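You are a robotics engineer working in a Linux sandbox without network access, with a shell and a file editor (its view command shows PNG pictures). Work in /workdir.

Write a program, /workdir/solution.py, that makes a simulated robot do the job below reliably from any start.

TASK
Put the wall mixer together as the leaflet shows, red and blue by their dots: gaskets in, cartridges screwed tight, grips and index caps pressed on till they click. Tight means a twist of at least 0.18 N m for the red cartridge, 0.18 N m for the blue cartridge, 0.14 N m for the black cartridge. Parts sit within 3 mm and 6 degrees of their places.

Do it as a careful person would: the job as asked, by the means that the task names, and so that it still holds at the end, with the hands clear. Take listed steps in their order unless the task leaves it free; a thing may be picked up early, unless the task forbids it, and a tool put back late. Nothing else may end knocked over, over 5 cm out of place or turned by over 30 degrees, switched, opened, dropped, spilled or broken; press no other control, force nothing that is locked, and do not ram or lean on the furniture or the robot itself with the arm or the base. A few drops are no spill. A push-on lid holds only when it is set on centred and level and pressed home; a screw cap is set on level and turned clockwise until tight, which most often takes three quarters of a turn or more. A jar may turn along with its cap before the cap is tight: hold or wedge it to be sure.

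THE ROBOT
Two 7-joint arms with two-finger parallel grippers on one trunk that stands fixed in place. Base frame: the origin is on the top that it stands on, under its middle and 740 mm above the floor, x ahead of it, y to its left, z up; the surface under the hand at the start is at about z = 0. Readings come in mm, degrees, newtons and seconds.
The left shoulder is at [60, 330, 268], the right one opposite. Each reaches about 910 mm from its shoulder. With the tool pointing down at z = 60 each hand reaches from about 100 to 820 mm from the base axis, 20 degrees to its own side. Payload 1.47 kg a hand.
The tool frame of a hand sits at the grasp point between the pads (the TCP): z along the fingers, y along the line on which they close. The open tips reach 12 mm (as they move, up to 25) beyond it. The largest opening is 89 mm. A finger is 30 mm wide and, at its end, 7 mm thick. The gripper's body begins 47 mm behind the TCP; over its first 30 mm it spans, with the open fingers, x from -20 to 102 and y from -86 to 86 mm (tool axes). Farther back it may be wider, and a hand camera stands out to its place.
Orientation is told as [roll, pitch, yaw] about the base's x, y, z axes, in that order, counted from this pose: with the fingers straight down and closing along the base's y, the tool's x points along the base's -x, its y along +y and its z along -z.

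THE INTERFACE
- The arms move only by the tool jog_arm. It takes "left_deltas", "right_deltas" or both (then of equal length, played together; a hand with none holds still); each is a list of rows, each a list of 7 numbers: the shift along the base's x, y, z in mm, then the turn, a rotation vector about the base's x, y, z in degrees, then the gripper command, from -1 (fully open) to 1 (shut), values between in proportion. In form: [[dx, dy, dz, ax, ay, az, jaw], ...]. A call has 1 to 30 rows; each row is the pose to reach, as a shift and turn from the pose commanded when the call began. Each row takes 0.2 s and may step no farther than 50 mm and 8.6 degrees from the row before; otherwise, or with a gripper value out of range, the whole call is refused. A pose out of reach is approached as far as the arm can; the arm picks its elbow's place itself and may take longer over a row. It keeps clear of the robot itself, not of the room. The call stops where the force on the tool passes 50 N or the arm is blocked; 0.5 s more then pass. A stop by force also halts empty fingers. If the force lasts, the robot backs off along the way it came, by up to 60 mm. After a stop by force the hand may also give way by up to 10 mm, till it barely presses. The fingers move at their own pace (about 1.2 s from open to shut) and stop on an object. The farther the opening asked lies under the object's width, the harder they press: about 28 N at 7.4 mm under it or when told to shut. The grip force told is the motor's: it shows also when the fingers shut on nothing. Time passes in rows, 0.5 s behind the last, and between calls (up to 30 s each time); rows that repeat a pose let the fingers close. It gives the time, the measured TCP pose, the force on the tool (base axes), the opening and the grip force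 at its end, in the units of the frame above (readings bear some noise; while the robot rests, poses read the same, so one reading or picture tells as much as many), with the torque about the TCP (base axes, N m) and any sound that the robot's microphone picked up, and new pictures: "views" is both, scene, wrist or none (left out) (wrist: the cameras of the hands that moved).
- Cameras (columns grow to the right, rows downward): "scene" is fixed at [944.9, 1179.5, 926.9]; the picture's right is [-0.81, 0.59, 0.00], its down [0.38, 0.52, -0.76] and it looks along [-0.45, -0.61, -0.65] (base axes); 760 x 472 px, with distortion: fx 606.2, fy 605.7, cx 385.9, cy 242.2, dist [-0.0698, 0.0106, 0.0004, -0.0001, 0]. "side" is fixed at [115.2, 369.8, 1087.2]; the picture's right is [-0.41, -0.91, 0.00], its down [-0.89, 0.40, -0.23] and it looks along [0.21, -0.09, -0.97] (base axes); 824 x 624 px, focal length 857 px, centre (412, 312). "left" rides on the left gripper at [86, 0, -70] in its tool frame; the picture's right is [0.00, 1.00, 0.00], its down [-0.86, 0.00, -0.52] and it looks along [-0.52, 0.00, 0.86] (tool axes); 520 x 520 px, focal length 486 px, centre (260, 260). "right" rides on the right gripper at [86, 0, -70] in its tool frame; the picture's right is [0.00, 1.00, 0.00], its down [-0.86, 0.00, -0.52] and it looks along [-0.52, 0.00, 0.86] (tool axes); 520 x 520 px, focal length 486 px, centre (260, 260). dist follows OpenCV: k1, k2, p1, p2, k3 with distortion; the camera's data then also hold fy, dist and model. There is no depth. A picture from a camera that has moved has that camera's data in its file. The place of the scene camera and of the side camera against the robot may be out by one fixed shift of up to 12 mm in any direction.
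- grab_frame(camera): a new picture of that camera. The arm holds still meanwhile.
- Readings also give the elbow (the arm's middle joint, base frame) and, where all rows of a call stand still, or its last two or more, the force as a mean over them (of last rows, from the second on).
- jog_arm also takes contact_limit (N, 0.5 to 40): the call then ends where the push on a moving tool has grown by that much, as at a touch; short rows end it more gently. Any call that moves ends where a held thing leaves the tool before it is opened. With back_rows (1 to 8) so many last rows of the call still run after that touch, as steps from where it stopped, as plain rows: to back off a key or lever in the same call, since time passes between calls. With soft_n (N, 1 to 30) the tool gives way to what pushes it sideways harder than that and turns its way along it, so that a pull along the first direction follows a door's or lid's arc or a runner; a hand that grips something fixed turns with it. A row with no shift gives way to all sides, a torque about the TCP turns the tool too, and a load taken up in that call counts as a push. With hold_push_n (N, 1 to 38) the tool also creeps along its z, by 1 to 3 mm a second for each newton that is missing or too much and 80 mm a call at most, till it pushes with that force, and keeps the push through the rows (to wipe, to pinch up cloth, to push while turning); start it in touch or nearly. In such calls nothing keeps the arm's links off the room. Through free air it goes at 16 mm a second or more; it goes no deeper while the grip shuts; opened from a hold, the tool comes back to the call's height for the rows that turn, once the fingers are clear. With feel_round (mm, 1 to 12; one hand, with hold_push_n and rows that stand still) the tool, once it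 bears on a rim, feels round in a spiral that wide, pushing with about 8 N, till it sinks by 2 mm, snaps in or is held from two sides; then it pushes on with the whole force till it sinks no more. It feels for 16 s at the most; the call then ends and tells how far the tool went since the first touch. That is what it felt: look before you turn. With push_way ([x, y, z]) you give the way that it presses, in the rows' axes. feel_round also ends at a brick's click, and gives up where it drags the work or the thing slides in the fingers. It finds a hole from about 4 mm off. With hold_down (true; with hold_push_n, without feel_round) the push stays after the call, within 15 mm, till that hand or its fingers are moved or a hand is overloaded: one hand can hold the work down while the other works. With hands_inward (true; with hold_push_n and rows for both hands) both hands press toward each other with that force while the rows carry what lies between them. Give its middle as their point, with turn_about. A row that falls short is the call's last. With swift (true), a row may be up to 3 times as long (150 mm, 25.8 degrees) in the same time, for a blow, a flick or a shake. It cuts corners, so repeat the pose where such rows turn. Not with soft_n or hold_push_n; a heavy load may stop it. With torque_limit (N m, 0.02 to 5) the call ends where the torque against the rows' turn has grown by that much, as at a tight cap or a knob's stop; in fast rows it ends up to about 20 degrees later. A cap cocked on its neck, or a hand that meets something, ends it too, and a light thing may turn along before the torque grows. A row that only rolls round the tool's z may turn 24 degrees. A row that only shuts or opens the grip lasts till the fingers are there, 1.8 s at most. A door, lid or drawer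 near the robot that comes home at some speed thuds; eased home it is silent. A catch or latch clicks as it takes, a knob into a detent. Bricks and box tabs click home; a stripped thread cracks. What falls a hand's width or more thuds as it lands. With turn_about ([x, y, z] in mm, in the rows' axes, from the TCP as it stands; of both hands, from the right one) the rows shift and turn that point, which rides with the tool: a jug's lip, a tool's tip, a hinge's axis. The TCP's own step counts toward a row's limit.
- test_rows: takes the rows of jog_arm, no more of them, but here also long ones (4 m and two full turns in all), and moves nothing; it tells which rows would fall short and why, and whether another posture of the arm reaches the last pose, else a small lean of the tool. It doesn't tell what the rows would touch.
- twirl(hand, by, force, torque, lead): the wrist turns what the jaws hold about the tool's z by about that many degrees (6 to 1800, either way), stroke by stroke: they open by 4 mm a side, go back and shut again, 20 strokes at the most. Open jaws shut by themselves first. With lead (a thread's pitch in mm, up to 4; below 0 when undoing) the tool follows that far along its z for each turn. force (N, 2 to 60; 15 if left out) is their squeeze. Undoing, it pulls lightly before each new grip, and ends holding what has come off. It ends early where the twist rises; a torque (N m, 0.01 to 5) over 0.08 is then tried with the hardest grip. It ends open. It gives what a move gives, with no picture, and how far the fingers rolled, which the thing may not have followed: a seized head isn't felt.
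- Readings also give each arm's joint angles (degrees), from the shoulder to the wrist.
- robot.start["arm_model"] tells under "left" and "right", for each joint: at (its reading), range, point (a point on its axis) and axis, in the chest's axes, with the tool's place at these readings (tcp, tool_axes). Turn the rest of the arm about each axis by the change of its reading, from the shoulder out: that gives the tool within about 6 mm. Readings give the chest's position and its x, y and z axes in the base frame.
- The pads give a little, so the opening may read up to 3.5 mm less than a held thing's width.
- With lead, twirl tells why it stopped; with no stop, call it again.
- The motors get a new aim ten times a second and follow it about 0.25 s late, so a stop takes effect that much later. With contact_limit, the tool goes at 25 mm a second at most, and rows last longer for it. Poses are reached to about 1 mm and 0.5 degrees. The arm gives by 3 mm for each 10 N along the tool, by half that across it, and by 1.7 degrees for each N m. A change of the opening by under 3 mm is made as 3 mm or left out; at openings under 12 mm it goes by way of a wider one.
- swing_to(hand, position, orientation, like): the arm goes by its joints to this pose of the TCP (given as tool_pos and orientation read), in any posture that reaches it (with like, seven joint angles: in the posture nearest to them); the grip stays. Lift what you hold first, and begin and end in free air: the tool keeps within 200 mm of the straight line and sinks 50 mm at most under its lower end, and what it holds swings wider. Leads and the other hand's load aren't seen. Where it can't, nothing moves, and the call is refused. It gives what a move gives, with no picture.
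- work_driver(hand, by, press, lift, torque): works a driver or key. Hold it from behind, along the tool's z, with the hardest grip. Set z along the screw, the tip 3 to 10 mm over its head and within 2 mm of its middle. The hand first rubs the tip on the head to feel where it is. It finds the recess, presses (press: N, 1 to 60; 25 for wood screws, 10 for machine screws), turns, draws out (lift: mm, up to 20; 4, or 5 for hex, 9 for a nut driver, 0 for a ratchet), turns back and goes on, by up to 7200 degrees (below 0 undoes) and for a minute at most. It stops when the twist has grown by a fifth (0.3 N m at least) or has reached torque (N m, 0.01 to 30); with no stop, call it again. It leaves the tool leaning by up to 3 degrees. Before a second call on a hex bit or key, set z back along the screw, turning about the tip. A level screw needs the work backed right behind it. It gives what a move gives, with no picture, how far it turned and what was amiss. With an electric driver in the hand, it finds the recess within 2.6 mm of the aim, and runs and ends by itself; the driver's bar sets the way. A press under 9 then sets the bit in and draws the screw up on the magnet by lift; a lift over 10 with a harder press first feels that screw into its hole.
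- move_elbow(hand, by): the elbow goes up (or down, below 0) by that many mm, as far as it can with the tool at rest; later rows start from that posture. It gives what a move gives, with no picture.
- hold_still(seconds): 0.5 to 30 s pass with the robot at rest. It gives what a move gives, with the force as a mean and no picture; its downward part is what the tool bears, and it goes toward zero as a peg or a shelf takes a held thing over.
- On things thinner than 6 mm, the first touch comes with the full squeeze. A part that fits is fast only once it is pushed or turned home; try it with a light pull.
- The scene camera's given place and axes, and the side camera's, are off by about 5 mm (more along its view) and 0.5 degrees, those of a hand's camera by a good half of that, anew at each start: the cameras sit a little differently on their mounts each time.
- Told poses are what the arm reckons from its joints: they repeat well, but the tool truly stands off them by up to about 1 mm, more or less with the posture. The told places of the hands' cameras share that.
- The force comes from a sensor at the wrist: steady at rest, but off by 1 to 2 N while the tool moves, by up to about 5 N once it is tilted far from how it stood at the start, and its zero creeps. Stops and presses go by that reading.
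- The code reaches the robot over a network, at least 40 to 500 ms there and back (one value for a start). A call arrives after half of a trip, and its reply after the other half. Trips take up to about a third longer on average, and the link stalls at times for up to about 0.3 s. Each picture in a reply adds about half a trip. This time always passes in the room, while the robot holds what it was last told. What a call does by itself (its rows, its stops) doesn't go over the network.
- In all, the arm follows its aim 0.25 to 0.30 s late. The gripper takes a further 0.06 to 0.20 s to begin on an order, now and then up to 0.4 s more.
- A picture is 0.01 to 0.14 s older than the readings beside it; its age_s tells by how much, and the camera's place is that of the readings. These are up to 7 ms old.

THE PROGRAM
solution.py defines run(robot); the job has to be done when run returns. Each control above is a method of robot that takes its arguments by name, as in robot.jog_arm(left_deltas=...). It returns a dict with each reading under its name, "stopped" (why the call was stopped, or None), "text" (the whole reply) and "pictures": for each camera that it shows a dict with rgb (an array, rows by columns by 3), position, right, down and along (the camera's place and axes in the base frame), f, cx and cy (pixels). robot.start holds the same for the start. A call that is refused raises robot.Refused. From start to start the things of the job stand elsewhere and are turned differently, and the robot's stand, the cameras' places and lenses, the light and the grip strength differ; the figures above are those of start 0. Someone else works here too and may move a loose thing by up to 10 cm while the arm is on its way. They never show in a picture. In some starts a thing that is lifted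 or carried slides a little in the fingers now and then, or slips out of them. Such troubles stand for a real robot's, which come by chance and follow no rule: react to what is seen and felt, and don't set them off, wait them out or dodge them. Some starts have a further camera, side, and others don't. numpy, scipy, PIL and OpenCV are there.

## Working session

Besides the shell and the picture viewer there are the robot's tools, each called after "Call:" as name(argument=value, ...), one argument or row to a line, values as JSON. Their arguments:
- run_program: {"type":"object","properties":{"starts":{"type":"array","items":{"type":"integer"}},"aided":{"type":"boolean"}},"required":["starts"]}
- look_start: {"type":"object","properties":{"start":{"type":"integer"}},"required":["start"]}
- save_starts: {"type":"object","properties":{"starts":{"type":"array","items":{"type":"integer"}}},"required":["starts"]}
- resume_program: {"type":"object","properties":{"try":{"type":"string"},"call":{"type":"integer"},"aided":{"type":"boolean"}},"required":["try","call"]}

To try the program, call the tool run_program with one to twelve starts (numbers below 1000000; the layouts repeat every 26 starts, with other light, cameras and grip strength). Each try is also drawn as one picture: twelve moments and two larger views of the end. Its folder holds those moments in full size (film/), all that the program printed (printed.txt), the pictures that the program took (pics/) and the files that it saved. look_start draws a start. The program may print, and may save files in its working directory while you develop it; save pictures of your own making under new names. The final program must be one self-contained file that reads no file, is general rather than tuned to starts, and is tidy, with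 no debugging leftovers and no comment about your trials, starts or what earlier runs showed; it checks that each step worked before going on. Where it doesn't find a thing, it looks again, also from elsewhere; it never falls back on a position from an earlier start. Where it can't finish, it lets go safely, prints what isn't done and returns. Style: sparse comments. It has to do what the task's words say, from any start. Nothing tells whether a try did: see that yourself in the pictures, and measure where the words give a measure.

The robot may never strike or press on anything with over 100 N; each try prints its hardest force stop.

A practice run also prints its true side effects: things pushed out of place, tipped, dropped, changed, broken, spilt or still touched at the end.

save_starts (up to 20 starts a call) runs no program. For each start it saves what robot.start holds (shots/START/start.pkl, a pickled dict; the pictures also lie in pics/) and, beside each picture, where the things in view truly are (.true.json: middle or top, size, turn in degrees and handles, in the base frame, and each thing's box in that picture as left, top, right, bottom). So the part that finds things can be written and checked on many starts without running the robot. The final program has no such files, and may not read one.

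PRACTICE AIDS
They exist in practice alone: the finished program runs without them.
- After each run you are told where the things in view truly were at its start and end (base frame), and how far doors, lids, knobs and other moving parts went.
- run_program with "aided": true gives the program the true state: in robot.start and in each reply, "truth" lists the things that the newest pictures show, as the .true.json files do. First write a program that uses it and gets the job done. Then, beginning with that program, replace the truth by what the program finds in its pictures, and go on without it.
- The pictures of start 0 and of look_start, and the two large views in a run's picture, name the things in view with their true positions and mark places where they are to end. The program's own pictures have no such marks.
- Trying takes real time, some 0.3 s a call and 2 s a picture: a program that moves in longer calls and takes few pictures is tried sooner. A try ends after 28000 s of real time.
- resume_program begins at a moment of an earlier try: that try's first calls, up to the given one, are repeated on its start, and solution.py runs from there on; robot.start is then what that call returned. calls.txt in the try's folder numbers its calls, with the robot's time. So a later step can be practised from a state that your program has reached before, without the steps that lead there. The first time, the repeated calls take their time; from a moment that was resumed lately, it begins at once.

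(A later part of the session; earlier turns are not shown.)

```bash
cd /workdir && cat src/h_table.py src/j_job.py
```

```text
# The table

# Places to look at and to leave parts on, in the mixer's frame.
ROUND = np.array([[-330, -130], [-330, 110], [-110, 170], [110, 170], [310, 110], [310, -130],
                  [100, -150], [-100, -150]])
PLATE_VIEWS = (-95, 210, 0), (-95, 210, 90), (0, 330, 90), (95, 210, 90), (95, 210, 180), (0, 330, 270)
SEARCH = sorted(grid(np.arange(-625, 626, 250), [-330, -110, 110, 380]), key=norm)
SPOTS = grid(np.arange(-450, 451, 30), np.arange(-300, 241, 30), [0])


class Table:
    """What is known of the things on the table."""

    def __init__(self, rig, parts):
        self.rig, self.eyes, self.parts = rig, Eyes(rig), parts
        self.hands, self.mixer_for, self.bare = HANDS, {}, 0
        self.mixer = self.block = None

    def explore(self):
        """Finds the mixer and the leaflet from high above, then calibrates the camera and finds the parts."""
        rig = self.rig
        scene = picture_of(rig, "scene", rig.now["pictures"]["scene"]).without()
        rim, middle = scene.table_points(), scene.on_level(scene.middle, 0)
        rig.fence_in(rim)
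        for hand in HANDS:
            rig.jog(hand, at_height(rig.aim[hand][0], 420))
        rig.space.floor = 280
        self.share_out(middle, [middle + 350 * Z])
        for point in middle + np.vstack([30 * X, -170 * ring(6), 340 * ring(8)]):
            picture = self.eyes.look(self.hands[:1], point, 520, 31)
            self.mixer = picture and find_mixer(picture.without())
            if self.mixer:
                break
        else:
            raise Failed("the mixer is nowhere to be seen")
        rig.fence_in(rim, self.mixer)
        rig.space.solids["mixer"] = self.mixer.solids()
        self.share_out(self.mixer.p, self.mixer.at(grid([-450, -225, 0, 225, 450], [-200, 100], [350])))
        pictures = []
        for scale in (1, 0.6, 1.3):
            pictures += self.sweep(scale * ROUND)
            leaflet = find_leaflet(self.cleared(pictures), self.mixer)
            if leaflet:
                break
        else:
            raise Failed("the leaflet's stand is not found, so the arms cannot keep clear of it")
        rig.fence_in(np.vstack([rim] + [picture.table_points() for picture in self.cleared(pictures)]), self.mixer)
        rig.space.solids["leaflet"], rig.space.floor = leaflet_solids(leaflet, 15), 70
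        self.calibrate(self.hands[0])
        pictures = [picture.remount(self.eyes.mount[self.hands[0]]) for picture in pictures]
        leaflet = find_leaflet(self.cleared(pictures, ["leaflet"]), self.mixer) or leaflet
        rig.space.solids["leaflet"] = leaflet_solids(leaflet, 3)
        self.take_stock(pictures)
        known = np.array([self.mixer.p] + [part.centre for part in self.parts if part.centre is not None])
        spots = np.vstack([picture.spots(BLACK, 70, 24, 0.25) for picture in self.cleared(pictures)])
        rig.space.solids["clutter"] = [cylinder(at_height(spot, 0), Z, 65, 50, 8)
                                       for spot in spots if norm(known - spot).min() > 130]
        rig.space.floor = 0
        for part in self.parts:
            if part.centre is None:
                with contextlib.suppress(Lost):
                    self.seek(part)

    def share_out(self, work, busy):
        """Makes the arm nearer to the work the main one and finds both a place to rest."""
        rig = self.rig
        self.hands = sorted(HANDS, key=lambda hand: norm(rig.arms[hand].shoulder - work))
        rig.rest.clear()
        for hand in reversed(self.hands):
            rig.choose_rest(hand, np.vstack([busy, rig.arms[opposite(hand)].shoulder + 200 * Z]))

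    def sweep(self, spots):
        pictures = [self.eyes.look(self.hands[:1], self.mixer.at([x, y, 0]), 520, 31) for x, y in spots]
        return [picture for picture in pictures if picture]

    def calibrate(self, hand):
        """Finds how this hand's camera sits, and where the mixer stands as this arm reckons."""
        if hand in self.mixer_for:
            return
        pictures = []
        for offset in (0, 45):
            for x, distance, yaw in PLATE_VIEWS:
                picture = self.eyes.look([hand], self.mixer.at([x, -20, PLATE_TOP]), distance + 2 * offset, 0,
                                         self.mixer.yaw + yaw + offset, ["mixer"])
                pictures += [picture] if picture else []
            mount, mixer, spread = calibrate(pictures, self.mixer, 1 if self.mixer_for else 50)
            if spread < 0.6:
                break
        if not self.mixer_for:
            if spread > 1.5:
                raise Failed("too few of the plate's marks show to calibrate the camera")
            self.mixer, self.rig.space.solids["mixer"] = mixer, mixer.solids()
        self.eyes.mount[hand], self.mixer_for[hand] = mount, mixer

    def cleared(self, pictures, showing=None):
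        """The pictures without the known things, save those to be left showing: else the block and the loose parts."""
        showing = showing or ["block", "clutter"] + [part for part in self.parts if not part.fitted]
        return [picture.without(self.rig.space.but(showing)) for picture in pictures]

    def singled_out(self, picture, part, also=(), point=None):
        """The picture without what may hide the part or be mistaken for it, save what is right under the point."""
        under = [p for p in self.parts if p.fitted and point is not None and norm((p.centre - point)[:2]) < 25]
        solids = self.rig.space.but([part, *under, "mixer", "block", "leaflet", "clutter", "feet"])
        body = self.mixer.solids()[1:] if point is None or point[2] < 70 else []
        dots = [cylinder(dot, Z, 10, 0, 0) for dot in self.mixer.at(DOTS) if part.form == "cap"]
        return picture.without([*solids, *body, *dots, *also], cluttered=True)

    def place_block(self, pictures):
        block = find_block(self.cleared(pictures))
        if block and (not self.block or norm(block.p - self.block.p) > 25):
            self.block, self.rig.space.solids["block"] = block, block_solids(block)

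    def take_stock(self, pictures):
        self.place_block(pictures)
        pictures, seen = self.cleared(pictures), []
        around = self.mixer.at(SPOTS)[:, None] + np.vstack([20 * ring(4), 55 * ring(10)])
        self.bare = np.max([picture.read(picture.table(), around) for picture in pictures], 0).mean(1) > 0.9
        kinds = {part.name: part for part in self.parts}
        claims = [(sighting, name) for name, part in kinds.items() for sighting in part.sightings(pictures, self.block)]
        for sighting, name in sorted(claims, key=lambda claim: -claim[0].score):
            part = next((p for p in self.parts if p.name == name and p not in seen), None)
            if part and sighting.score > 0.2 and all(norm(sighting.centre - p.centre) > p.radius + 8 for p in seen):
                self.put(part, sighting.centre, sighting.axis)
                self.read_band(part, pictures)
                seen.append(part)

    def read_band(self, part, pictures):
        """Notes which of the two banded grips is the red one."""
        redness = sum(part.band_redness(picture) for picture in pictures)
        for grip in (p for p in self.parts if p.form == part.form == "grip" and abs(redness) > 2):
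            grip.redness = redness if grip is part else -redness

    def put(self, part, centre, axis=Z, trust=SEEN):
        part.centre, part.axis, part.trust = centre, axis, trust
        self.rig.space.solids[part] = part.solids()

    def level(self, point):
        """Height of what a part rests on at this point."""
        if self.block and self.block.covers(point, [90, 54]):
            return 21.0 if (point - self.block.p) @ self.block.R[:, 1] > 4 else 6.0
        return PLATE_TOP * self.mixer.covers(point, [139, 62.5])

    def strays(self, picture, part):
        """Places where something unknown looks like this part in any pose, the likeliest first."""
        rim = [box(self.mixer.at([139 * x, 62.5 * y, 7.5]), self.mixer.R, [278 * y * y, 125 * x * x, 15], 0)
               for x, y, _ in ring(4)]
        bare, = self.cleared([picture], [part])
        view = self.singled_out(picture, part, rim if part.form == "sleeve" else ())
        tries = [(spot, TUMBLED, 14, 0) for surface in (None, part.surface) for spot in part.spots(bare, surface)[:5]]
        tiles = [*self.mixer.at(grid([-120, -60, 0, 60, 120], [-38, 38], [0]))]
        tiles += [*self.block.at(grid([-60, 0, 60], [-28, 28], [0]))] if self.block else []
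        tries += [(at_height(tile, self.level(tile) + 10), RESTING, 32, self.level(tile)) for tile in tiles
                  if np.abs(view.project(tile) - view.middle).max() < 270]
        found = sorted((part.match(view, *attempt) for attempt in tries), key=lambda s: -s.score)
        return [s.centre for s in found if s.score > 0.24][:4]

    def confirm(self, part, picture):
        """Tells whether a close picture shows the part in its place, and refines that place from a steep view."""
        level, reach = part.centre[2] - part.depth_below(part.axis), 3 if part.trust == EXAMINED else 8
        views = self.cleared([picture], [part, "block"]) + [self.singled_out(picture, part, (), part.centre)]
        for view, least in zip(views, (0.5, 0.2)):
            first = part.match(view, part.centre, [part.axis], reach, level)
            fitted = part.fit_resting([view], first, level)
            if first.score * fitted.score > least and norm(fitted.centre - part.centre) < 1.5 * reach:
                if unit(picture.p - part.centre)[2] > 0.57:
                    self.put(part, fitted.centre, fitted.axis, part.trust)
                self.read_band(part, [view])
                return True
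        return False

    def examine(self, part, point):
        """Looks closely from several sides, and tells whether the part is at this point."""
        def views(point, yaws, tilt):
            hands = sorted(self.hands, key=lambda hand: norm(self.rig.arms[hand].shoulder - point) > 750)
            self.calibrate(hands[0])
            pictures = [self.eyes.look(hands[:1], point, 200, tilt, yaw, [part, "block"]) for yaw in yaws]
            pictures = [self.singled_out(picture, part, (), point) for picture in pictures if picture]
            return [picture for picture in pictures if part.shows(picture, point)]

        pictures = views(point, self.mixer.yaw + np.array([90, 210, 330]), 0)
        sighting = pictures and part.make_out(pictures, point)
        if not pictures or sighting.score < 0.22:
            return False
        if part.form in BORES and abs(sighting.axis[2]) < 0.8:
            pictures += views(sighting.centre, heading(sighting.axis) + np.array([0, 180]), -15)
        sighting = sighting._replace(axis=part.right_end_up(pictures, sighting.centre, sighting.axis))
        self.put(part, *part.settle(pictures, sighting, self.level(sighting.centre))[1:], EXAMINED)
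        self.read_band(part, pictures)
        return True

    def seek(self, part):
        """Finds out how a part lies: looks at its last place, then round that, then all over the table."""
        near, tried = part.centre, []
        if near is not None and self.examine(part, near):
            return
        self.rig.space.solids.pop(part, None)
        looks = [(at_height(near, 10), 380, 15, yaw) for yaw in (None, 0, 120, 240)] if near is not None else []
        looks += [(self.mixer.at([x, 0, 0]), 330, 0, self.mixer.yaw + yaw) for x in (-90, 90) for yaw in (90, 270)]
        looks += [(self.mixer.at([x, y, 0]), 460, 20, self.mixer.yaw + 90) for x, y in SEARCH]
        for point, distance, tilt, yaw in looks:
            picture = self.eyes.look(self.hands, point, distance, tilt, yaw, ["mixer", "block"])
            if picture and self.level(point) not in (0, PLATE_TOP):
                self.place_block([picture])
            for spot in self.strays(picture, part) if picture else ():
                if all(norm(spot - other) > 15 for other in tried):
                    tried.append(spot)
                    if self.examine(part, spot):
                        return
        raise Lost(f"the {part.name} is nowhere to be seen")

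    def free_spots(self, part, hand, fitter):
        """Bare places where the hand can leave a part for the fitter to take from above, the handiest first."""
        space, spots = self.rig.space, self.mixer.at(SPOTS)
        stretch = [np.abs(norm((spots - self.rig.arms[h].shoulder)[:, :2]) - 440) for h in (hand, fitter)]
        room = np.minimum(space.gaps(spots + 90 * Z, 0, [part]), space.distance(spots + 5 * Z, [part]))
        way = norm(spots - self.mixer.p) + norm(spots - part.centre)
        cost = way / 30 + sum(stretch) / 20 - np.minimum(room, 100) / 2
        tried = norm((spots[:, None] - [part.centre, *part.former_places])[..., :2]).min(1) < 45
        chosen = []
        for i in np.argsort(cost + 100 * (stretch[1] > 200) + 60 * tried):
            if room[i] > 45 and self.bare[i] and stretch[0][i] < 260 and all(norm(spots[i] - p) > 80 for p in chosen):
                chosen.append(spots[i])
        return np.array(chosen[:8]).reshape(-1, 3)


# Assembly

STEPS = [(form, colour) for form, colours in (
    ("gasket", ("red", "blue")), ("cartridge", SEAT_X), ("sleeve", SEAT_X), ("grip", ("red",)),
    ("diverter grip", ("black",)), ("grip", ("blue",)), ("cap", ("red", "blue"))) for colour in colours]
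# Height of each part's foot where it meets what is on the seat, below which it may be let go, and where it is home.
LEVELS = {"gasket": (99, 102, 96), "cartridge": (99, 94, 85.5), "sleeve": (138, 91.5, 88), "grip": (138, 131.5, 126.5),
          "diverter grip": (137, 130.5, 125.5), "cap": (157, 153.7, 150)}
PRESSED = ("grip", "diverter grip", "cap")
HOVER = 20


class Assembly(Handler):
    """Fits the parts to the mixer."""

    def choose(self, form, colour):
        loose = [p for p in self.table.parts if p.form == form and p.colour in ("", colour) and not p.fitted]
        if form == "grip":
            return max(loose, key=lambda p: p.redness * (1 if colour == "red" else -1))
        return min(loose, key=lambda p: p.centre is None)

    def seat(self, colour, z, hand=None):
        return self.table.mixer_for.get(hand or self.hand, self.table.mixer).seat(colour, z)

    def off_seat(self, part, colour):
        return norm((part.centre - self.seat(colour, 0))[:2])

    def seat_stances(self, hand, part, colour, centre=None):
        """Stances over the seat for a part held upright at this centre in the tool frame."""
        (entry, _, home), (height, rise, deepest) = LEVELS[part.form], PINCH[part.form]
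        if centre is None:
            centre = (tip(2 * part.radius) + height + rise - deepest - part.length / 2) * Z
        R = pointing(np.arange(0, 360, 15))
        P = self.seat(colour, part.length / 2, hand) - R @ centre
        skip = ["mixer", part] + [p for p in self.table.parts if p.fitted == colour]
        shape = padded(hand_balls(2 * part.radius + 14), 4)
        return self.rig.postures(hand, P + (entry + HOVER) * Z, R, np.zeros(len(R)), shape, skip, [P + home * Z])

    def install(self, form, colour):
        table, trouble = self.table, None
        self.fitters = [hand for hand in table.hands if any(self.seat_stances(hand, self.choose(form, colour), colour))]
        if not self.fitters:
            raise Lost("no hand reaches the seat")
        for _ in range(40):
            part = self.choose(form, colour)
            try:
                placed, trouble = self.recover(part, colour, trouble) if trouble else self.bring(part, colour), None
                if placed:
                    self.fasten(part, colour)
                    part.fitted = colour
                    table.put(part, table.mixer.seat(colour, LEVELS[form][2] + part.length / 2))
                    return
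            except (Failed, self.rig.robot.Refused) as failure:
                print(f"{form}, {colour} seat: {failure}; trying again")
                trouble = failure
        raise Lost("too many tries have failed")

    def bring(self, part, colour):
        """Takes the part a stage nearer to its seat; tells whether it is now on it."""
        if part.trust < (SEEN if part.upright() else EXAMINED):
            self.table.seek(part)
        if len(part.missed) > 3 and self.nudge(part):
            return False
        purpose, grasp = self.approach(part)
        if not grasp or self.choose(part.form, colour) is not part:
            return False
        self.take(part, purpose, grasp)
        if purpose is FIT:
            self.place(part, colour)
        else:
            self.set_down()
        return purpose is FIT

    def place(self, part, colour):
        def foot():
            p, R = rig.pose(hand)
            return (p + R @ self.centre)[2] - part.length / 2

        rig, hand, (entry, rest, home) = self.rig, self.hand, LEVELS[part.form]
        stance = rig.carry_to(self.seat_stances(hand, part, colour, self.centre))
        if not stance:
            raise Failed("there is no way to the seat")
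        for again in (False, True):
            self.check_hold(look=again)
            p = self.seat(colour, part.length / 2) - stance.R @ self.centre
            if not rig.jog(hand, p + (entry + 5) * Z, step=3, contact_limit=4):
                rig.jog(hand, p + (home - 3) * Z, step=0.7 if part.form == "gasket" else 1.5, contact_limit=3)
            for radius in (3, 6):
                if part.form != "gasket" and (foot() > rest or (part.form in PRESSED and radius == 3)):
                    rig.jog(hand, rows=4, hold_push_n=16, feel_round=radius)
            if foot() < rest or rig.clicks:
                self.let_go()
                return
            rig.jog(hand, stance.p, stance.R, step=4, contact_limit=15)
        raise Failed(f"the {part.name} does not go onto its seat")

    def fasten(self, part, colour):
        """Brings the part home, with the open hand round it, and checks that it is there."""
        rig, hand, part.trust = self.rig, self.hand, GUESSED
        # Feeling round leaves the commanded pose unknown; after a free move it can be read off.
        self.back_off(4)
        rig.aim[hand] = rig.pose(hand)
        if part.form == "gasket":
            self.centre_gasket(part, colour)
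        elif part.form == "cartridge":
            self.tighten(part, colour)
        elif abs(self.feel_top(part, colour)) > 2.5 or (part.form in PRESSED and not rig.clicks):
            raise Failed(f"the {part.name} is not home")

    def feel_top(self, part, colour):
        """Touches the part from above, presses it on if it has to click, and tells how far it stands over its home."""
        rig, hand, opening = self.rig, self.hand, 28 if part.form == "sleeve" else 0
        top = self.seat(colour, LEVELS[part.form][2] + part.length + tip(opening))
        rig.jog(hand, at_height(rig.aim[hand][0], top[2] + 20), step=10)
        rig.jaws(hand, opening)
        rig.jog(hand, top + 16 * Z)
        rig.jog(hand, top - 5 * Z, step=0.7 if part.form == "gasket" else 1.5, contact_limit=3)
        if part.form in PRESSED and rig.pose(hand)[0][2] > top[2] - 3:
            self.press()
        proud = rig.pose(hand)[0][2] - top[2]
        rig.jog(hand, rig.aim[hand][0] + 50 * Z, step=15)
        return proud

    def centre_gasket(self, part, colour):
        """Checks by sight and touch that the gasket lies flat round its collar, and else lifts it there."""
        rig, hand, home = self.rig, self.hand, self.seat(colour, LEVELS["gasket"][2] + part.length / 2)
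        for tolerance in (1.4, 1.4, 1.8, 2.2, 4):
            self.back_off(70)
            pictures = self.eyes.snap(hand), self.eyes.look([hand], home, 180, 45, skip=[part, "mixer"])
            views = [picture.without((), True) for picture in pictures if picture]
            first = part.match(views[-1], home, [Z], 8)
            if first.score < 0.4:
                break
            off = at_height(part.fit_freely(views, part.fit_freely(views, first)).centre - home, 0)
            stances = sorted(self.seat_stances(hand, part, colour),
                             key=lambda s: s.cost + 100 * abs(s.R[:, 1] @ unit(off)))
            if not rig.go_first(stances, [part]):
                break
            if norm(off) < max(2, tolerance) and self.feel_top(part, colour) < tolerance:
                return
            p = home + (tip(2 * part.radius) - 1.5) * Z
            rig.jaws(hand, 2 * part.radius + 14)
            rig.jog(hand, p + off + 15 * Z, step=15)
            rig.jog(hand, p + off, step=2, contact_limit=3)
            self.pinch_lightly(2 * part.radius)
            for shift in (off + 7 * Z, 7 * Z, 0):
                rig.jog(hand, p + shift, step=1, contact_limit=3)
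            rig.jaws(hand, 2 * part.radius + 14)
        raise Failed("the gasket does not lie on its seat")

    def tighten(self, part, colour):
        """Screws the cartridge in till it is both tight and down, if need be from another posture."""
        rig, hand, opening, proud = self.rig, self.hand, 2 * part.radius + 14, 6
        for tolerance in (1.5, 3, 3, 3):
            rig.jog(hand, self.seat(colour, 103 + proud + tip(26)), step=4, contact_limit=5)
            strokes = (rig.call("twirl", hand=hand, by=1800, force=15, torque=0.35, lead=1.8) for _ in range(3))
            stopped = next((reply["stopped"] for reply in strokes if reply["stopped"]), "")
            rig.aim[hand], posture = rig.pose(hand), rig.joints(hand)
            rig.jaws(hand, opening)
            proud = self.feel_top(part, colour)
            if "torque asked for" in stopped and abs(proud) < tolerance:
                return
            if not -3 < proud < 9:
                raise Failed(f"the {part.name} is not in its thread")
            rig.jaws(hand, opening)
            stances = [s for s in self.seat_stances(hand, part, colour) if np.abs(s.q - posture).max() > 30]
            rig.go_first(sorted(stances, key=lambda s: np.abs(s.q[2::2]).sum()), [part])
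        raise Lost(f"the {part.name} does not screw home")

    def press(self):
        rig, hand = self.rig, self.hand
        for _ in range(3):
            rig.jog(hand, rows=12, hold_push_n=38, soft_n=3)
            if rig.clicks:
                return
            rig.jog(hand, rig.pose(hand)[0] + 5 * Z)
            rig.jog(hand, rig.aim[hand][0] - 25 * Z, step=1, contact_limit=40)

    def shows_on_seat(self, part, colour, picture):
        view, (entry, _, foot) = picture.without((), True), LEVELS[part.form]
        home, heights = self.seat(colour, foot + part.length / 2), np.arange(0, min(entry - foot, 12), 2)
        first = max((part.match(view, home + height * Z, [Z], 2) for height in heights), key=lambda s: s.score)
        fitted = part.fit_freely([view], first)
        return first.score > (0.45 if part.form in ("gasket", "cap") else 0.3) and fitted.score > 0.6

    def recover(self, part, colour, trouble):
        """Frees the hand after a failure; tells whether the part has got onto its seat all the same."""
        rig, table = self.rig, self.table
        if isinstance(trouble, Caught) and self.purpose is FIT and self.off_seat(part, colour) < 3:
            return True
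        if self.part and isinstance(trouble, Slipped):
            self.let_go()
            fall = part.centre - np.arange(0, part.centre[2], 2)[:, None] * Z
            landed = np.minimum(rig.space.distance(fall, [part]), fall[:, 2]) < min(part.radius, part.length / 2) + 2
            table.put(part, fall[landed.argmax()], Z, GUESSED)
            if self.off_seat(part, colour) < 20 and rig.go_first(self.seat_stances(self.hand, part, colour), [part]):
                rig.jaws(self.hand, 2 * part.radius + 14)
                self.back_off(30)
                return self.shows_on_seat(part, colour, self.eyes.snap(self.hand))
        caught = self.back_off(40)
        if self.part and caught:
            self.let_go()
            self.back_off()
        elif self.part:
            self.set_down()
        return False

    def withdraw(self):
        """Sets down what is held and takes both hands clear."""
        troubles = Failed, self.rig.robot.Refused
        with contextlib.suppress(*troubles):
            if self.part:
                self.put_back()
        for hand in HANDS:
            with contextlib.suppress(*troubles):
                self.rig.park(hand)


def run(robot):
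    parts = [Part(form, colour if form in ("cartridge", "diverter grip", "cap") else "") for form, colour in STEPS]
    table, left = Table(Rig(robot), parts), list(STEPS)
    assembly = Assembly(table)
    try:
        table.explore()
        while left:
            assembly.install(*left[0])
            left.pop(0)
    except Exception as reason:
        print(f"Stopped: {reason}. Not done: " + ", ".join(f"{form} on the {colour} seat" for form, colour in left))
    assembly.withdraw()
```

```bash
cd /workdir && cat src/i_handle.py; cat dev/hook.py
```

```text
# Taking and setting down

# Where a part is pinched: how far from its foot when it lies, how much farther when it stands,
# and how far the fingertips may then reach on without meeting anything on the seat.
PINCH = {"gasket": (2, 0, 4), "cartridge": (21, 2, 5.5), "sleeve": (16, 4, 11), "grip": (12, 3, 9),
         "diverter grip": (14, 4, 11), "cap": (4.75, 1.75, 4.5)}
# Heights and widths of a cartridge's neck, thread and stem, for when its hexagon is hemmed in.
SLIM_PLACES = [(34, 17.8), (7, 17.6), (47, 7.8)]
# What a part is taken for: the tool's leans and rolls against its axis, how far from upright it is
# then left, and the cost of the work that remains.
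Purpose = collections.namedtuple("Purpose", "leans rolls tumble cost")
FIT = Purpose([0], [0], 0, 0)
STAND = Purpose(np.arange(-45, 76, 7.5), [0], 0, 60)
LAY = Purpose(np.r_[-135:-60:7.5, 82.5:151:7.5], [0], 90, 160)
FREE = Purpose([0], [-90, 90], 0, 180)
MOVE = Purpose(np.arange(157.5, 225, 7.5), [0], 180, 280)
NUDGE = 28
Grasps = collections.namedtuple("Grasps", "P R cost tilt width opening")


def lowest(R, width):
    """Height of the lowest corner of the fingertips over the TCP."""
    return (R[..., 2, :] @ grid([-15, 15], [-width / 2 - 12, width / 2 + 12], [tip(width)]).T).min(-1)


def awkward(tilt):
    return 25 * (tilt / np.where(tilt > 0, 55, 42)) ** 2


def first_lift(part):
    return 16 if part.form == "cartridge" else 8


def gripper_for(part, opening):
    return padded(hand_balls(opening), -1.6 * (part.form == "gasket"))


def pinch_places(part, purpose):
    """Heights over the foot and widths at which the part can be pinched for this purpose, the best first."""
    if purpose is FREE:
        return [(part.length / 2, part.length)]
    height, rise, _ = PINCH[part.form]
    others = SLIM_PLACES if part.form == "cartridge" and purpose is not FIT else []
    return [(height + rise * part.axis[2], 2 * part.radius), *others]


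def cheapest_first(sources):
    """Merges iterators over (cost, item), each given with its least cost and not asked before its turn."""
    queue = [(least, None, source) for least, source in sources if least < np.inf]
    while queue:
        queue.sort(key=lambda entry: entry[0])
        _, item, source = queue.pop(0)
        if item:
            yield item
        queue += [(*entry, source) for entry in itertools.islice(source, 1)]


def grasps(table, part, purpose, height, width):
    """The best pinch for each attitude of the tool that serves the purpose, with the tilt to set the part down at."""
    def room_for(P, R, spare):
        shape = gripper_for(part, width + spare)
        centres = shape[:, :3] @ R.transpose(0, 2, 1) + P[:, None]
        own = np.min([distance_to(solid, centres) for solid in part.solids()], 0) - shape[:, 3]
        others = table.rig.space.distance(centres, [part]) - shape[:, 3]
        return np.where(own[:, shape[:, 3] < 6].min(1) > 0.5, others.min(1), -1)

    spin, lean, roll = grid(np.arange(0, 360, 15), purpose.leans, purpose.rolls).T
    attitude = turn(Z, heading(part.axis)) @ turn(Y, np.degrees(np.arccos(part.axis[2])))
    R = attitude @ pointing(spin, lean) @ turn(X, roll)
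    usable = (R[:, 2, 2] < -0.4) & (np.abs(R[:, 2, 1]) < 0.6) & (R[:, 2, 0] > -0.76)
    R, tilt = R[usable], (lean - purpose.tumble * np.sign(lean))[usable]
    pitch, bank = np.degrees(np.arcsin(R[:, 2, :2].T))
    if part.form == "cap" and purpose is LAY:
        tilt = np.clip(lean[usable], -45, 60)

    offset, deepest = height - part.length / 2, PINCH[part.form][2] if purpose is FIT else 11
    least, depths = (0.5, [1.4, 4]) if part.form == "gasket" else (1.5, [3, 4.5, 7, 11])
    shift, depth = grid([-11, -6, 0, 6, 11], np.minimum(depths, deepest)).T
    pinch = np.c_[shift, 0 * shift, tip(width) - depth]
    P = part.centre + offset * part.axis - pinch @ R.transpose(0, 2, 1)

    final = pointing(0, tilt)
    axis = (final @ (part.axis @ R)[..., None])[..., 0]
    below = part.depth_below(axis) + offset * axis[:, 2] + lowest(final, width)
    fall = least + final[:, 2] @ pinch.T - below[:, None]
    i, j = np.nonzero((P[..., 2] + lowest(R, width)[:, None] >= table.level(part.centre) + least)
                      & (fall < (16 if part.length < 12 else 1)))
    room = np.full(P.shape[:2], -1.0)
    room[i, j] = room_for(P[i, j], R[i], 6)
    cost = (1.5 * np.abs(shift) - np.interp(depth, [0, 7, 11], [0, 21, 23]) + 2 * np.maximum(fall, 0)
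            + np.interp(room, [0, 2, 8], [35, 15, 0], left=np.inf))
    best = np.arange(len(R)), cost.argmin(1)
    spare = 6 + sum(2 * (room_for(P[best], R, more) > np.minimum(room[best], more / 2 - 1.5) - 0.3)
                    for more in (8, 10, 12, 14))

    way_out = part.centre + first_lift(part) * Z - R[:, None, :, 2] * [[15], [30], [45]]
    cost = (cost[best] + purpose.cost + awkward(pitch) + 0.8 * awkward(tilt) + np.abs(bank)
            + 3 * np.maximum(10 - spare, 0)
            + 3 * np.maximum(part.radius - table.rig.space.distance(way_out, [part]).min(1), 0)
            + sum(40 * np.exp(-(norm(rotvec(R @ other.T)) / 40) ** 2) for other in part.missed if len(R)))
    return Grasps(P[best], R, cost, tilt, np.full(len(R), width), width + spare)


class Handler:
    """Picks parts up, holds them and sets them down."""

    def __init__(self, table):
        self.table, self.rig, self.eyes = table, table.rig, table.eyes
        self.hand, self.fitters = table.hands[0], table.hands
        self.part = self.purpose = self.grasp = self.centre = self.axis = None

    def put_downs(self, hand, part, centre, axis, tilt, width):
        """Stances 50 mm over free spots for a part held at this centre and axis in the tool frame."""
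        rig, spots, final = self.rig, self.table.free_spots(part, hand, self.fitters[0]), pointing(0, tilt)
        rank, yaw = grid(np.arange(len(spots)), np.arange(0, 360, 30)).T
        R = pointing(yaw, tilt)
        P = spots[rank.astype(int)] + part.depth_below(final @ axis) * Z - R @ centre
        P[:, 2] = np.maximum(P[:, 2], 1 - lowest(final, width))
        inward = unit((rig.arms[self.fitters[0]].shoulder - P) * [1, 1, 0])
        swivel = wrap(yaw + 90 - heading(rig.aim[hand][1][:, 1]))
        cost = 4 * rank + 0.1 * np.abs(swivel) - 50 * (R @ axis * inward).sum(1)
        return rig.postures(hand, P + 50 * Z, R, cost, hand_balls(width + 14), [part], [P, P - 60 * R[:, :, 2]], 24)

    def stances_for(self, hand, part, purpose, options):
        P, back, lift, settable = options.P, options.R[:, :, 2], first_lift(part), {}
        shape, ends = gripper_for(part, options.width[0] + 6), [P - 20 * back, P, P + lift * Z - (60 - lift) * back]
        for stance in self.rig.postures(hand, P - 70 * back, options.R, options.cost, shape, [part], ends, 30):
            grasp = Grasps(*(values[stance.index] for values in options))
            if grasp.tilt not in settable:
                settable[grasp.tilt] = purpose is FIT or any(self.put_downs(
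                    hand, part, (part.centre - grasp.P) @ grasp.R, part.axis @ grasp.R, grasp.tilt, grasp.width))
            if settable[grasp.tilt]:
                yield stance.cost, (purpose, stance, grasp)

    def plans(self, part):
        """Ways to take the part, the best first: the purpose, the stance to look from and the grasp."""
        sources = []
        for purpose in (STAND, LAY, FREE, MOVE) + (FIT,) * part.upright():
            for rank, place in enumerate(pinch_places(part, purpose)):
                options = grasps(self.table, part, purpose, *place)
                for hand in self.fitters if purpose is FIT else HANDS:
                    cost = options.cost + 70 * (hand != self.fitters[0]) + 40 * (rank > 0)
                    cost = cost + 80 * (part.form == "gasket" and purpose is not FIT)
                    stances = self.stances_for(hand, part, purpose, options._replace(cost=cost))
                    sources.append((cost.min(initial=np.inf), stances))
        return cheapest_first(sources)

    def approach(self, part):
        """Brings a hand near the part and looks again; gives the purpose and the grasp if the part is still there."""
        for purpose, stance, grasp in itertools.islice(self.plans(part), 20):
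            self.table.calibrate(stance.hand)
            self.hand = stance.hand
            if self.rig.go_first([stance]):
                break
        else:
            if part.trust == EXAMINED and not self.nudge(part):
                raise Lost(f"no hand can get at the {part.name}")
            part.trust = GUESSED
            return None, None
        self.rig.jaws(self.hand, grasp.opening)
        centre, axis = part.centre, part.axis
        if not self.table.confirm(part, self.eyes.snap(self.hand)) or norm(part.centre - centre) > 5:
            if part.trust != EXAMINED:
                part.trust = GUESSED
                return None, None
        R = Rotation.from_rotvec(np.cross(axis, part.axis)).as_matrix()
        return purpose, grasp._replace(P=part.centre + R @ (grasp.P - centre), R=R @ grasp.R)

    def nudges(self, part, way):
        """Stances from which the shut fingers can come down behind the part and push it this way."""
        side, skew, lean = grid([1, -1], np.arange(-90, 91, 15), np.r_[0:min(2 * part.length, 46):15, 60]).T
        R = pointing(heading(-side[:, None] * way) + skew, side * lean)
        P = part.centre - unit(way) * (np.hypot(part.heights, part.radii).max() + 16) - R[:, :, 2] * tip(0)
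        P[:, 2] = self.table.level(part.centre) + min(2, part.length / 3) - lowest(R, 0)
        back, cost = P - 60 * R[:, :, 2], awkward(side * lean) + np.abs(skew)
        for hand in self.table.hands:
            yield from self.rig.postures(hand, back, R, cost, hand_balls(0), [part], [P, P + way])

    def nudge(self, part):
        """Pushes a hemmed-in part to where it is easier to take; tells whether there was a way to."""
        rig, table, centre, options = self.rig, self.table, part.centre, []
        for way in ring(18):
            stance = next(self.nudges(part, way * (NUDGE + 12)), None)
            for far in NUDGE * np.arange(1, 4):
                room = rig.space.distance(centre + way * [[far - NUDGE / 2], [far]], [part, "guards"]).min()
                if not stance or room < part.depth_below(part.axis) - 4:
                    break
                table.put(part, centre + way * far, part.axis)
                plan = next(self.plans(part), None)
                table.put(part, centre, part.axis, EXAMINED)
                if plan:
                    options.append((stance.cost + plan[1].cost + 10 * far, stance, way))
                    break
        for _, stance, way in sorted(options, key=lambda option: option[0]):
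            hand = self.hand = stance.hand
            rig.jaws(hand, 0)
            if rig.go_first([stance]):
                table.put(part, centre + way * NUDGE, part.axis, GUESSED)
                part.missed.clear()
                p = stance.p + 60 * stance.R[:, 2]
                if not rig.jog(hand, p, step=4, contact_limit=5):
                    rig.jog(hand, p + way * (NUDGE + 12), step=3, contact_limit=6)
                    rig.jog(hand, p, step=10)
                rig.jog(hand, stance.p, step=10)
                return True
        return False

    def take(self, part, purpose, grasp):
        rig, hand, ahead = self.rig, self.hand, grasp.R[:, 2]
        part.trust = GUESSED
        part.missed.append(grasp.R)
        flush = grasp.P[2] + lowest(grasp.R, grasp.width) < self.table.level(part.centre) + 1
        touched = (rig.jog(hand, grasp.P - 45 * ahead, grasp.R, step=5, contact_limit=6)
                   or rig.jog(hand, grasp.P - 4 * flush * ahead, step=4, contact_limit=5)
                   or flush and rig.jog(hand, grasp.P + 5 * ahead, step=0.7, contact_limit=3))
        if norm(rig.pose(hand)[0] - grasp.P - 1.5 * flush * ahead) > 3:
            raise Failed(f"the fingers did not get down to the {part.name}")
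        if touched:
            rig.jog(hand, rig.aim[hand][0] - (tip(grasp.width) - tip(grasp.opening) + 0.5) * ahead)
        if part.form == "gasket" and grasp.width > part.length:
            self.pinch_lightly(grasp.width)
        else:
            rig.jaws(hand, grasp.width - 14)
            if not -7 - (part.form == "cartridge") < rig.width(hand) - grasp.width < 3:
                rig.jaws(hand, grasp.opening)
                raise Failed(f"the fingers missed the {part.name}")
        p, R = rig.pose(hand)
        self.part, self.purpose, self.grasp, self.axis, rig.clicks = part, purpose, grasp, part.axis @ R, 0
        self.note_hold((part.centre - p) @ R)
        del rig.space.solids[part]
        p = grasp.P + first_lift(part) * Z
        if (rig.jog(hand, p, step=4, contact_limit=15)
                or rig.jog(hand, p - (60 - first_lift(part)) * ahead, step=5, contact_limit=15)):
            self.let_go()
            part.trust = GUESSED
            raise Caught(f"the {part.name} is caught on something")
        self.check_hold()
        part.missed.pop()

    def note_hold(self, centre):
        """Notes where the held part's centre is in the tool frame."""
        part, self.centre = self.part, centre * [1, 0, 1]
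        ends = self.centre + np.outer([-1, 1], self.axis) * max(part.length / 2 - part.radius, 4)
        self.rig.load[self.hand] = beads(*ends, part.radius, 3)

    def pinch_lightly(self, width):
        """Feels for the opening that just holds a gasket; it does not stay in a firm grip."""
        rig, hand, asked, easing = self.rig, self.hand, width + 0.1, False
        for _ in range(12):
            rig.jaws(hand, asked)
            if rig.squeeze(hand) > 1.15:
                easing = True
            elif easing or rig.squeeze(hand) > 0.35:
                return
            asked += 0.2 if easing else -0.2
            rig.jaws(hand, width + 5)
        raise Failed("the fingers missed the gasket")

    def check_hold(self, look=False):
        """Makes sure that the part is still held; a picture tells where it sits in the fingers."""
        rig, part, (p, R) = self.rig, self.part, self.rig.pose(self.hand)
        firm = rig.squeeze(self.hand) > 5 and rig.width(self.hand) > 2
        if firm and rig.width(self.hand) < self.grasp.width - 8:
            self.note_hold(self.centre - 12 * R[2])
            raise Failed(f"the {part.name} has slid down in the fingers")
        if look or part.form == "gasket":
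            picture = self.eyes.snap(self.hand).without()
            fits = [part.fit([picture], lambda x: (p + R @ (self.centre + x) - slide * Z, R @ self.axis),
                             np.array([3, 0.5, 2])) for slide in range(0, 13 if look else 1, 3)]
            fitted = max(fits, key=lambda sighting: sighting.score)
            if fitted.score > 0.5:
                self.note_hold((fitted.centre - p) @ R)
                return
        if not firm:
            raise Slipped()

    def let_go(self):
        rig, hand = self.rig, self.hand
        p, R = rig.pose(hand)
        self.table.put(self.part, p + R @ self.centre, R @ self.axis)
        rig.load[hand], self.part = np.zeros((0, 4)), None
        rig.jaws(hand, rig.width(hand) + 14)

    def back_off(self, by=60):
        p, R = self.rig.aim[self.hand]
        return self.rig.jog(self.hand, p - by * R[:, 2], step=5, contact_limit=15)

    def put_back(self):
        """Lowers the held part onto what lies below it."""
        part = self.part
        self.rig.jog(self.hand, at_height(self.rig.aim[self.hand][0], 0), step=3, contact_limit=4)
        self.let_go()
        part.trust = GUESSED
        self.back_off()

    def easier_after(self, stance):
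        """Tells whether the held part, set down under this stance, can be taken a stage farther."""
        rig, part = self.rig, self.part
        load, rig.load[self.hand] = rig.load[self.hand], np.zeros((0, 4))
        self.table.put(part, *part.resting(stance.p + stance.R @ self.centre, stance.R @ self.axis))
        plan = next(self.plans(part), None)
        rig.load[self.hand] = load
        del rig.space.solids[part]
        return plan and (plan[0] is FIT or plan[0].cost < self.purpose.cost)

    def set_down(self):
        def helps(stance):
            if stance.index not in verdicts and len(verdicts) < 12:
                verdicts[stance.index] = self.easier_after(stance)
            return verdicts.get(stance.index)

        rig, table, hand, part, verdicts = self.rig, self.table, self.hand, self.part, {}
        part.former_places.append(part.centre)
        stances = self.put_downs(hand, part, self.centre, self.axis, self.grasp.tilt, rig.width(hand))
        stances = list(itertools.islice(stances, 60))
        stance = rig.carry_to(filter(helps, stances)) or rig.carry_to(stances)
        if not stance:
            part.missed.append(rig.aim[hand][1])
            self.put_back()
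            raise Failed(f"there is no way to a free spot for the {part.name}")
        if not rig.jog(hand, stance.p - 42 * Z, step=4, contact_limit=5):
            rig.jog(hand, stance.p - 58 * Z, step=1, contact_limit=3)
        elif rig.pose(hand)[0][2] > stance.p[2] - 26:
            table.bare &= norm(table.mixer.at(SPOTS) - at_height(stance.p + stance.R @ self.centre, 0)) > 70
            raise Failed("something stands on the spot that seemed free")
        self.let_go()
        table.put(part, *part.resting(part.centre, part.axis))
        part.missed.clear()
        self.back_off()


import pickle,time,sys,traceback
LOG={'n':0,'last':[],'sum':[]}
_picture_of=picture_of
def picture_of(rig,camera,data,mount=np.zeros(6)):
    d={k:v for k,v in data.items() if k!='rgb'}
    f=sys._getframe(1);names=[];held=None
    while f:
        names.append(f.f_code.co_name);me=f.f_locals.get('self')
        if isinstance(me,Handler) and me.part: held=(me.part.form,me.part.colour,me.centre,me.axis)
        if isinstance(me,Table): LOG['table']=me
        f=f.f_back
    tag=[n for n in names if n not in('snap','look','<listcomp>')][0];m=LOG['table'].mixer
    pickle.dump({'pic':d,'png':cv2.imencode('.png',data['rgb'][...,::-1])[1],'camera':camera,'mount':mount,'tag':tag,'truth':LOG['last'],'held':held,'mixer':m and (*m.p[:2],m.yaw),'step':LOG.get('step'),'state':{k:v for k,v in rig.now.items() if k not in('pictures','truth','text')}},open(f"x_{LOG['n']:03d}.pkl",'wb'))
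    info=''
    if held and LOG['last']:
        p,R=rig.pose(camera);c=p+R@held[2];t=min(LOG['last'],key=lambda t:norm(c-t['centre']))
        info=f"true {t['name']} off {((t['centre']-c)@R).round(1)} tilt {t['tilt']}"
    if tag=='centre_gasket' and LOG['last']:
        col=LOG['step'].split()[-2];c=m.seat(col,0)
        info=' '.join(f"{t['name']} {(t['centre']-c).round(1)} t{t['tilt']};" for t in LOG['last'] if norm((t['centre']-c)[:2])<30)
    print('   pic',LOG['n'],tag,info);LOG['n']+=1
    return _picture_of(rig,camera,data,mount)
_put=Table.put
def put(self,part,centre,axis=Z,trust=SEEN):
    old=part.centre;_put(self,part,centre,axis,trust);info=''
    if LOG['last'] and sys._getframe(1).f_code.co_name in('confirm','examine'):
        t=min(LOG['last'],key=lambda t:norm(centre-t['centre']));info=f"true {t['name']} off {(t['centre']-centre).round(1)} tilt {t['tilt']}"
    print('   put',sys._getframe(1).f_code.co_name,part.name,centre.round(1),axis.round(2),'new' if old is None else 'moved %.1f'%norm(centre-old),info)
Table.put=put
_approach=Handler.approach
def approach(self,part):
    t=time.process_time();purpose,g=_approach(self,part)
    if g: print('   PLAN',self.hand,{id(FIT):'fit',id(STAND):'stand',id(LAY):'lay',id(FREE):'free',id(MOVE):'move'}[id(purpose)],'pitch,bank',np.degrees(np.arcsin(g.R[2,:2])).round(),'tilt',g.tilt,'held',((part.centre-g.P)@g.R).round(1),'spare %.0f cost %.0f red %.0f cpu %.1f'%(g.opening-g.width,g.cost,part.redness,time.process_time()-t))
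    else: print('unconfirmed',part.name)
    return purpose,g
Handler.approach=approach
def _steps(name):
    f=getattr(Assembly,name)
    def g(self,part,colour,*a):
        key=(part.form,colour);LOG['try']=LOG.get('try',0)+1 if LOG.get('key')==key else 0;LOG['key']=key
        print('STEP',part.form,colour,LOG['try']);return f(self,part,colour,*a)
    setattr(Assembly,name,g)
_steps('bring');_steps('recover')
_feel_top=Assembly.feel_top
def feel_top(self,part,colour):
    r=_feel_top(self,part,colour);print('   TOP %.1f'%r,part.form);return r
Assembly.feel_top=feel_top
_make_out=Part.make_out
def make_out(self,pictures,guess):
    r=_make_out(self,pictures,guess);print('   EXAMINE',self.name,guess.round(),'%.2f'%r.score,r.centre.round(1),r.axis.round(2));return r
Part.make_out=make_out
_calibrate=calibrate
def calibrate(*a):
    r=_calibrate(*a);print('   CAL',r[0].round(1),r[1].p.round(1),'%.2f'%r[2]);return r
_leaflet_solids=leaflet_solids
def leaflet_solids(place,m):
    print('   LEAFLET',place.p.round(),round(place.yaw,1));return _leaflet_solids(place,m)
class Spy:
    def __init__(s,r): s.r=r;s.start=r.start;s.Refused=r.Refused;LOG['last']=r.start.get('truth',[])
    def __getattr__(s,name):
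        f=getattr(s.r,name)
        def g(**k):
            LOG['calls']=LOG.get('calls',0)+1
            try: r=f(**k)
            except s.Refused as e: LOG['calls']-=1;print('   !! REFUSED',name,str(e)[:200],{a:np.round(b).tolist() for a,b in k.items() if a in('position','like')});raise
            if name=='grab_frame': LOG['last']=r.get('truth',[]);return r
            h=k.get('hand') or ('left' if 'left_deltas' in k else 'right')
            extra=[l[:200].replace('stopped: the force on the tool changed by as much as was asked','TOUCH').split('; the commanded')[0] for l in r['text'].split('\n') if not l.startswith(('left_','right_','chest','time_s','stops so far','head pan')) and 'joints allow' not in l]
            o={a:b for a,b in k.items() if a not in('hand','position','orientation','like') and 'deltas' not in a}
            dq=f" dq {np.abs(np.array(k['like'])-r[h+'_joint angles']).max():.0f}" if 'like' in k else ''
            LOG['t']=r['time_s']
            print(f"   #{LOG['calls']} {r['time_s']:.0f} {name[:5]} {h[0]}",r[h+'_tool_pos'],np.round(r[h+'_orientation']).astype(int).tolist(),*(('q',np.round(r[h+'_joint angles']).astype(int).tolist(),dq) if name!='jog_arm' else ()),'F',r[h+'_ft_force'],'w',r[h+'_grip_width'],r[h+'_gripper_force'],o or '',extra or '')
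            return r
        return g
_print=print
def print(*a,**k):
    t=' '.join(map(str,a))
    if t.startswith('Stopped'): _print(traceback.format_exc())
    if t.startswith('STEP'): LOG['step']=t[5:]
    elif not t.startswith(' '): LOG['sum'].append(f"[{LOG.get('step')} #{LOG.get('calls',0)}] {t.strip().split(' seat: ')[-1].replace('; trying again','')[:70]}")
    _print(*a,**k)
_run=run
def run(robot):
    try: _run(Spy(robot))
    except Exception: _print(traceback.format_exc());LOG['sum'].append('EXC '+traceback.format_exc()[-200:])
    _print(' '*2500);_print('SUMMARY t=%.0f cpu=%.0f'%(LOG.get('t',0),time.process_time()),' | '.join(LOG['sum'])[:1100])
```

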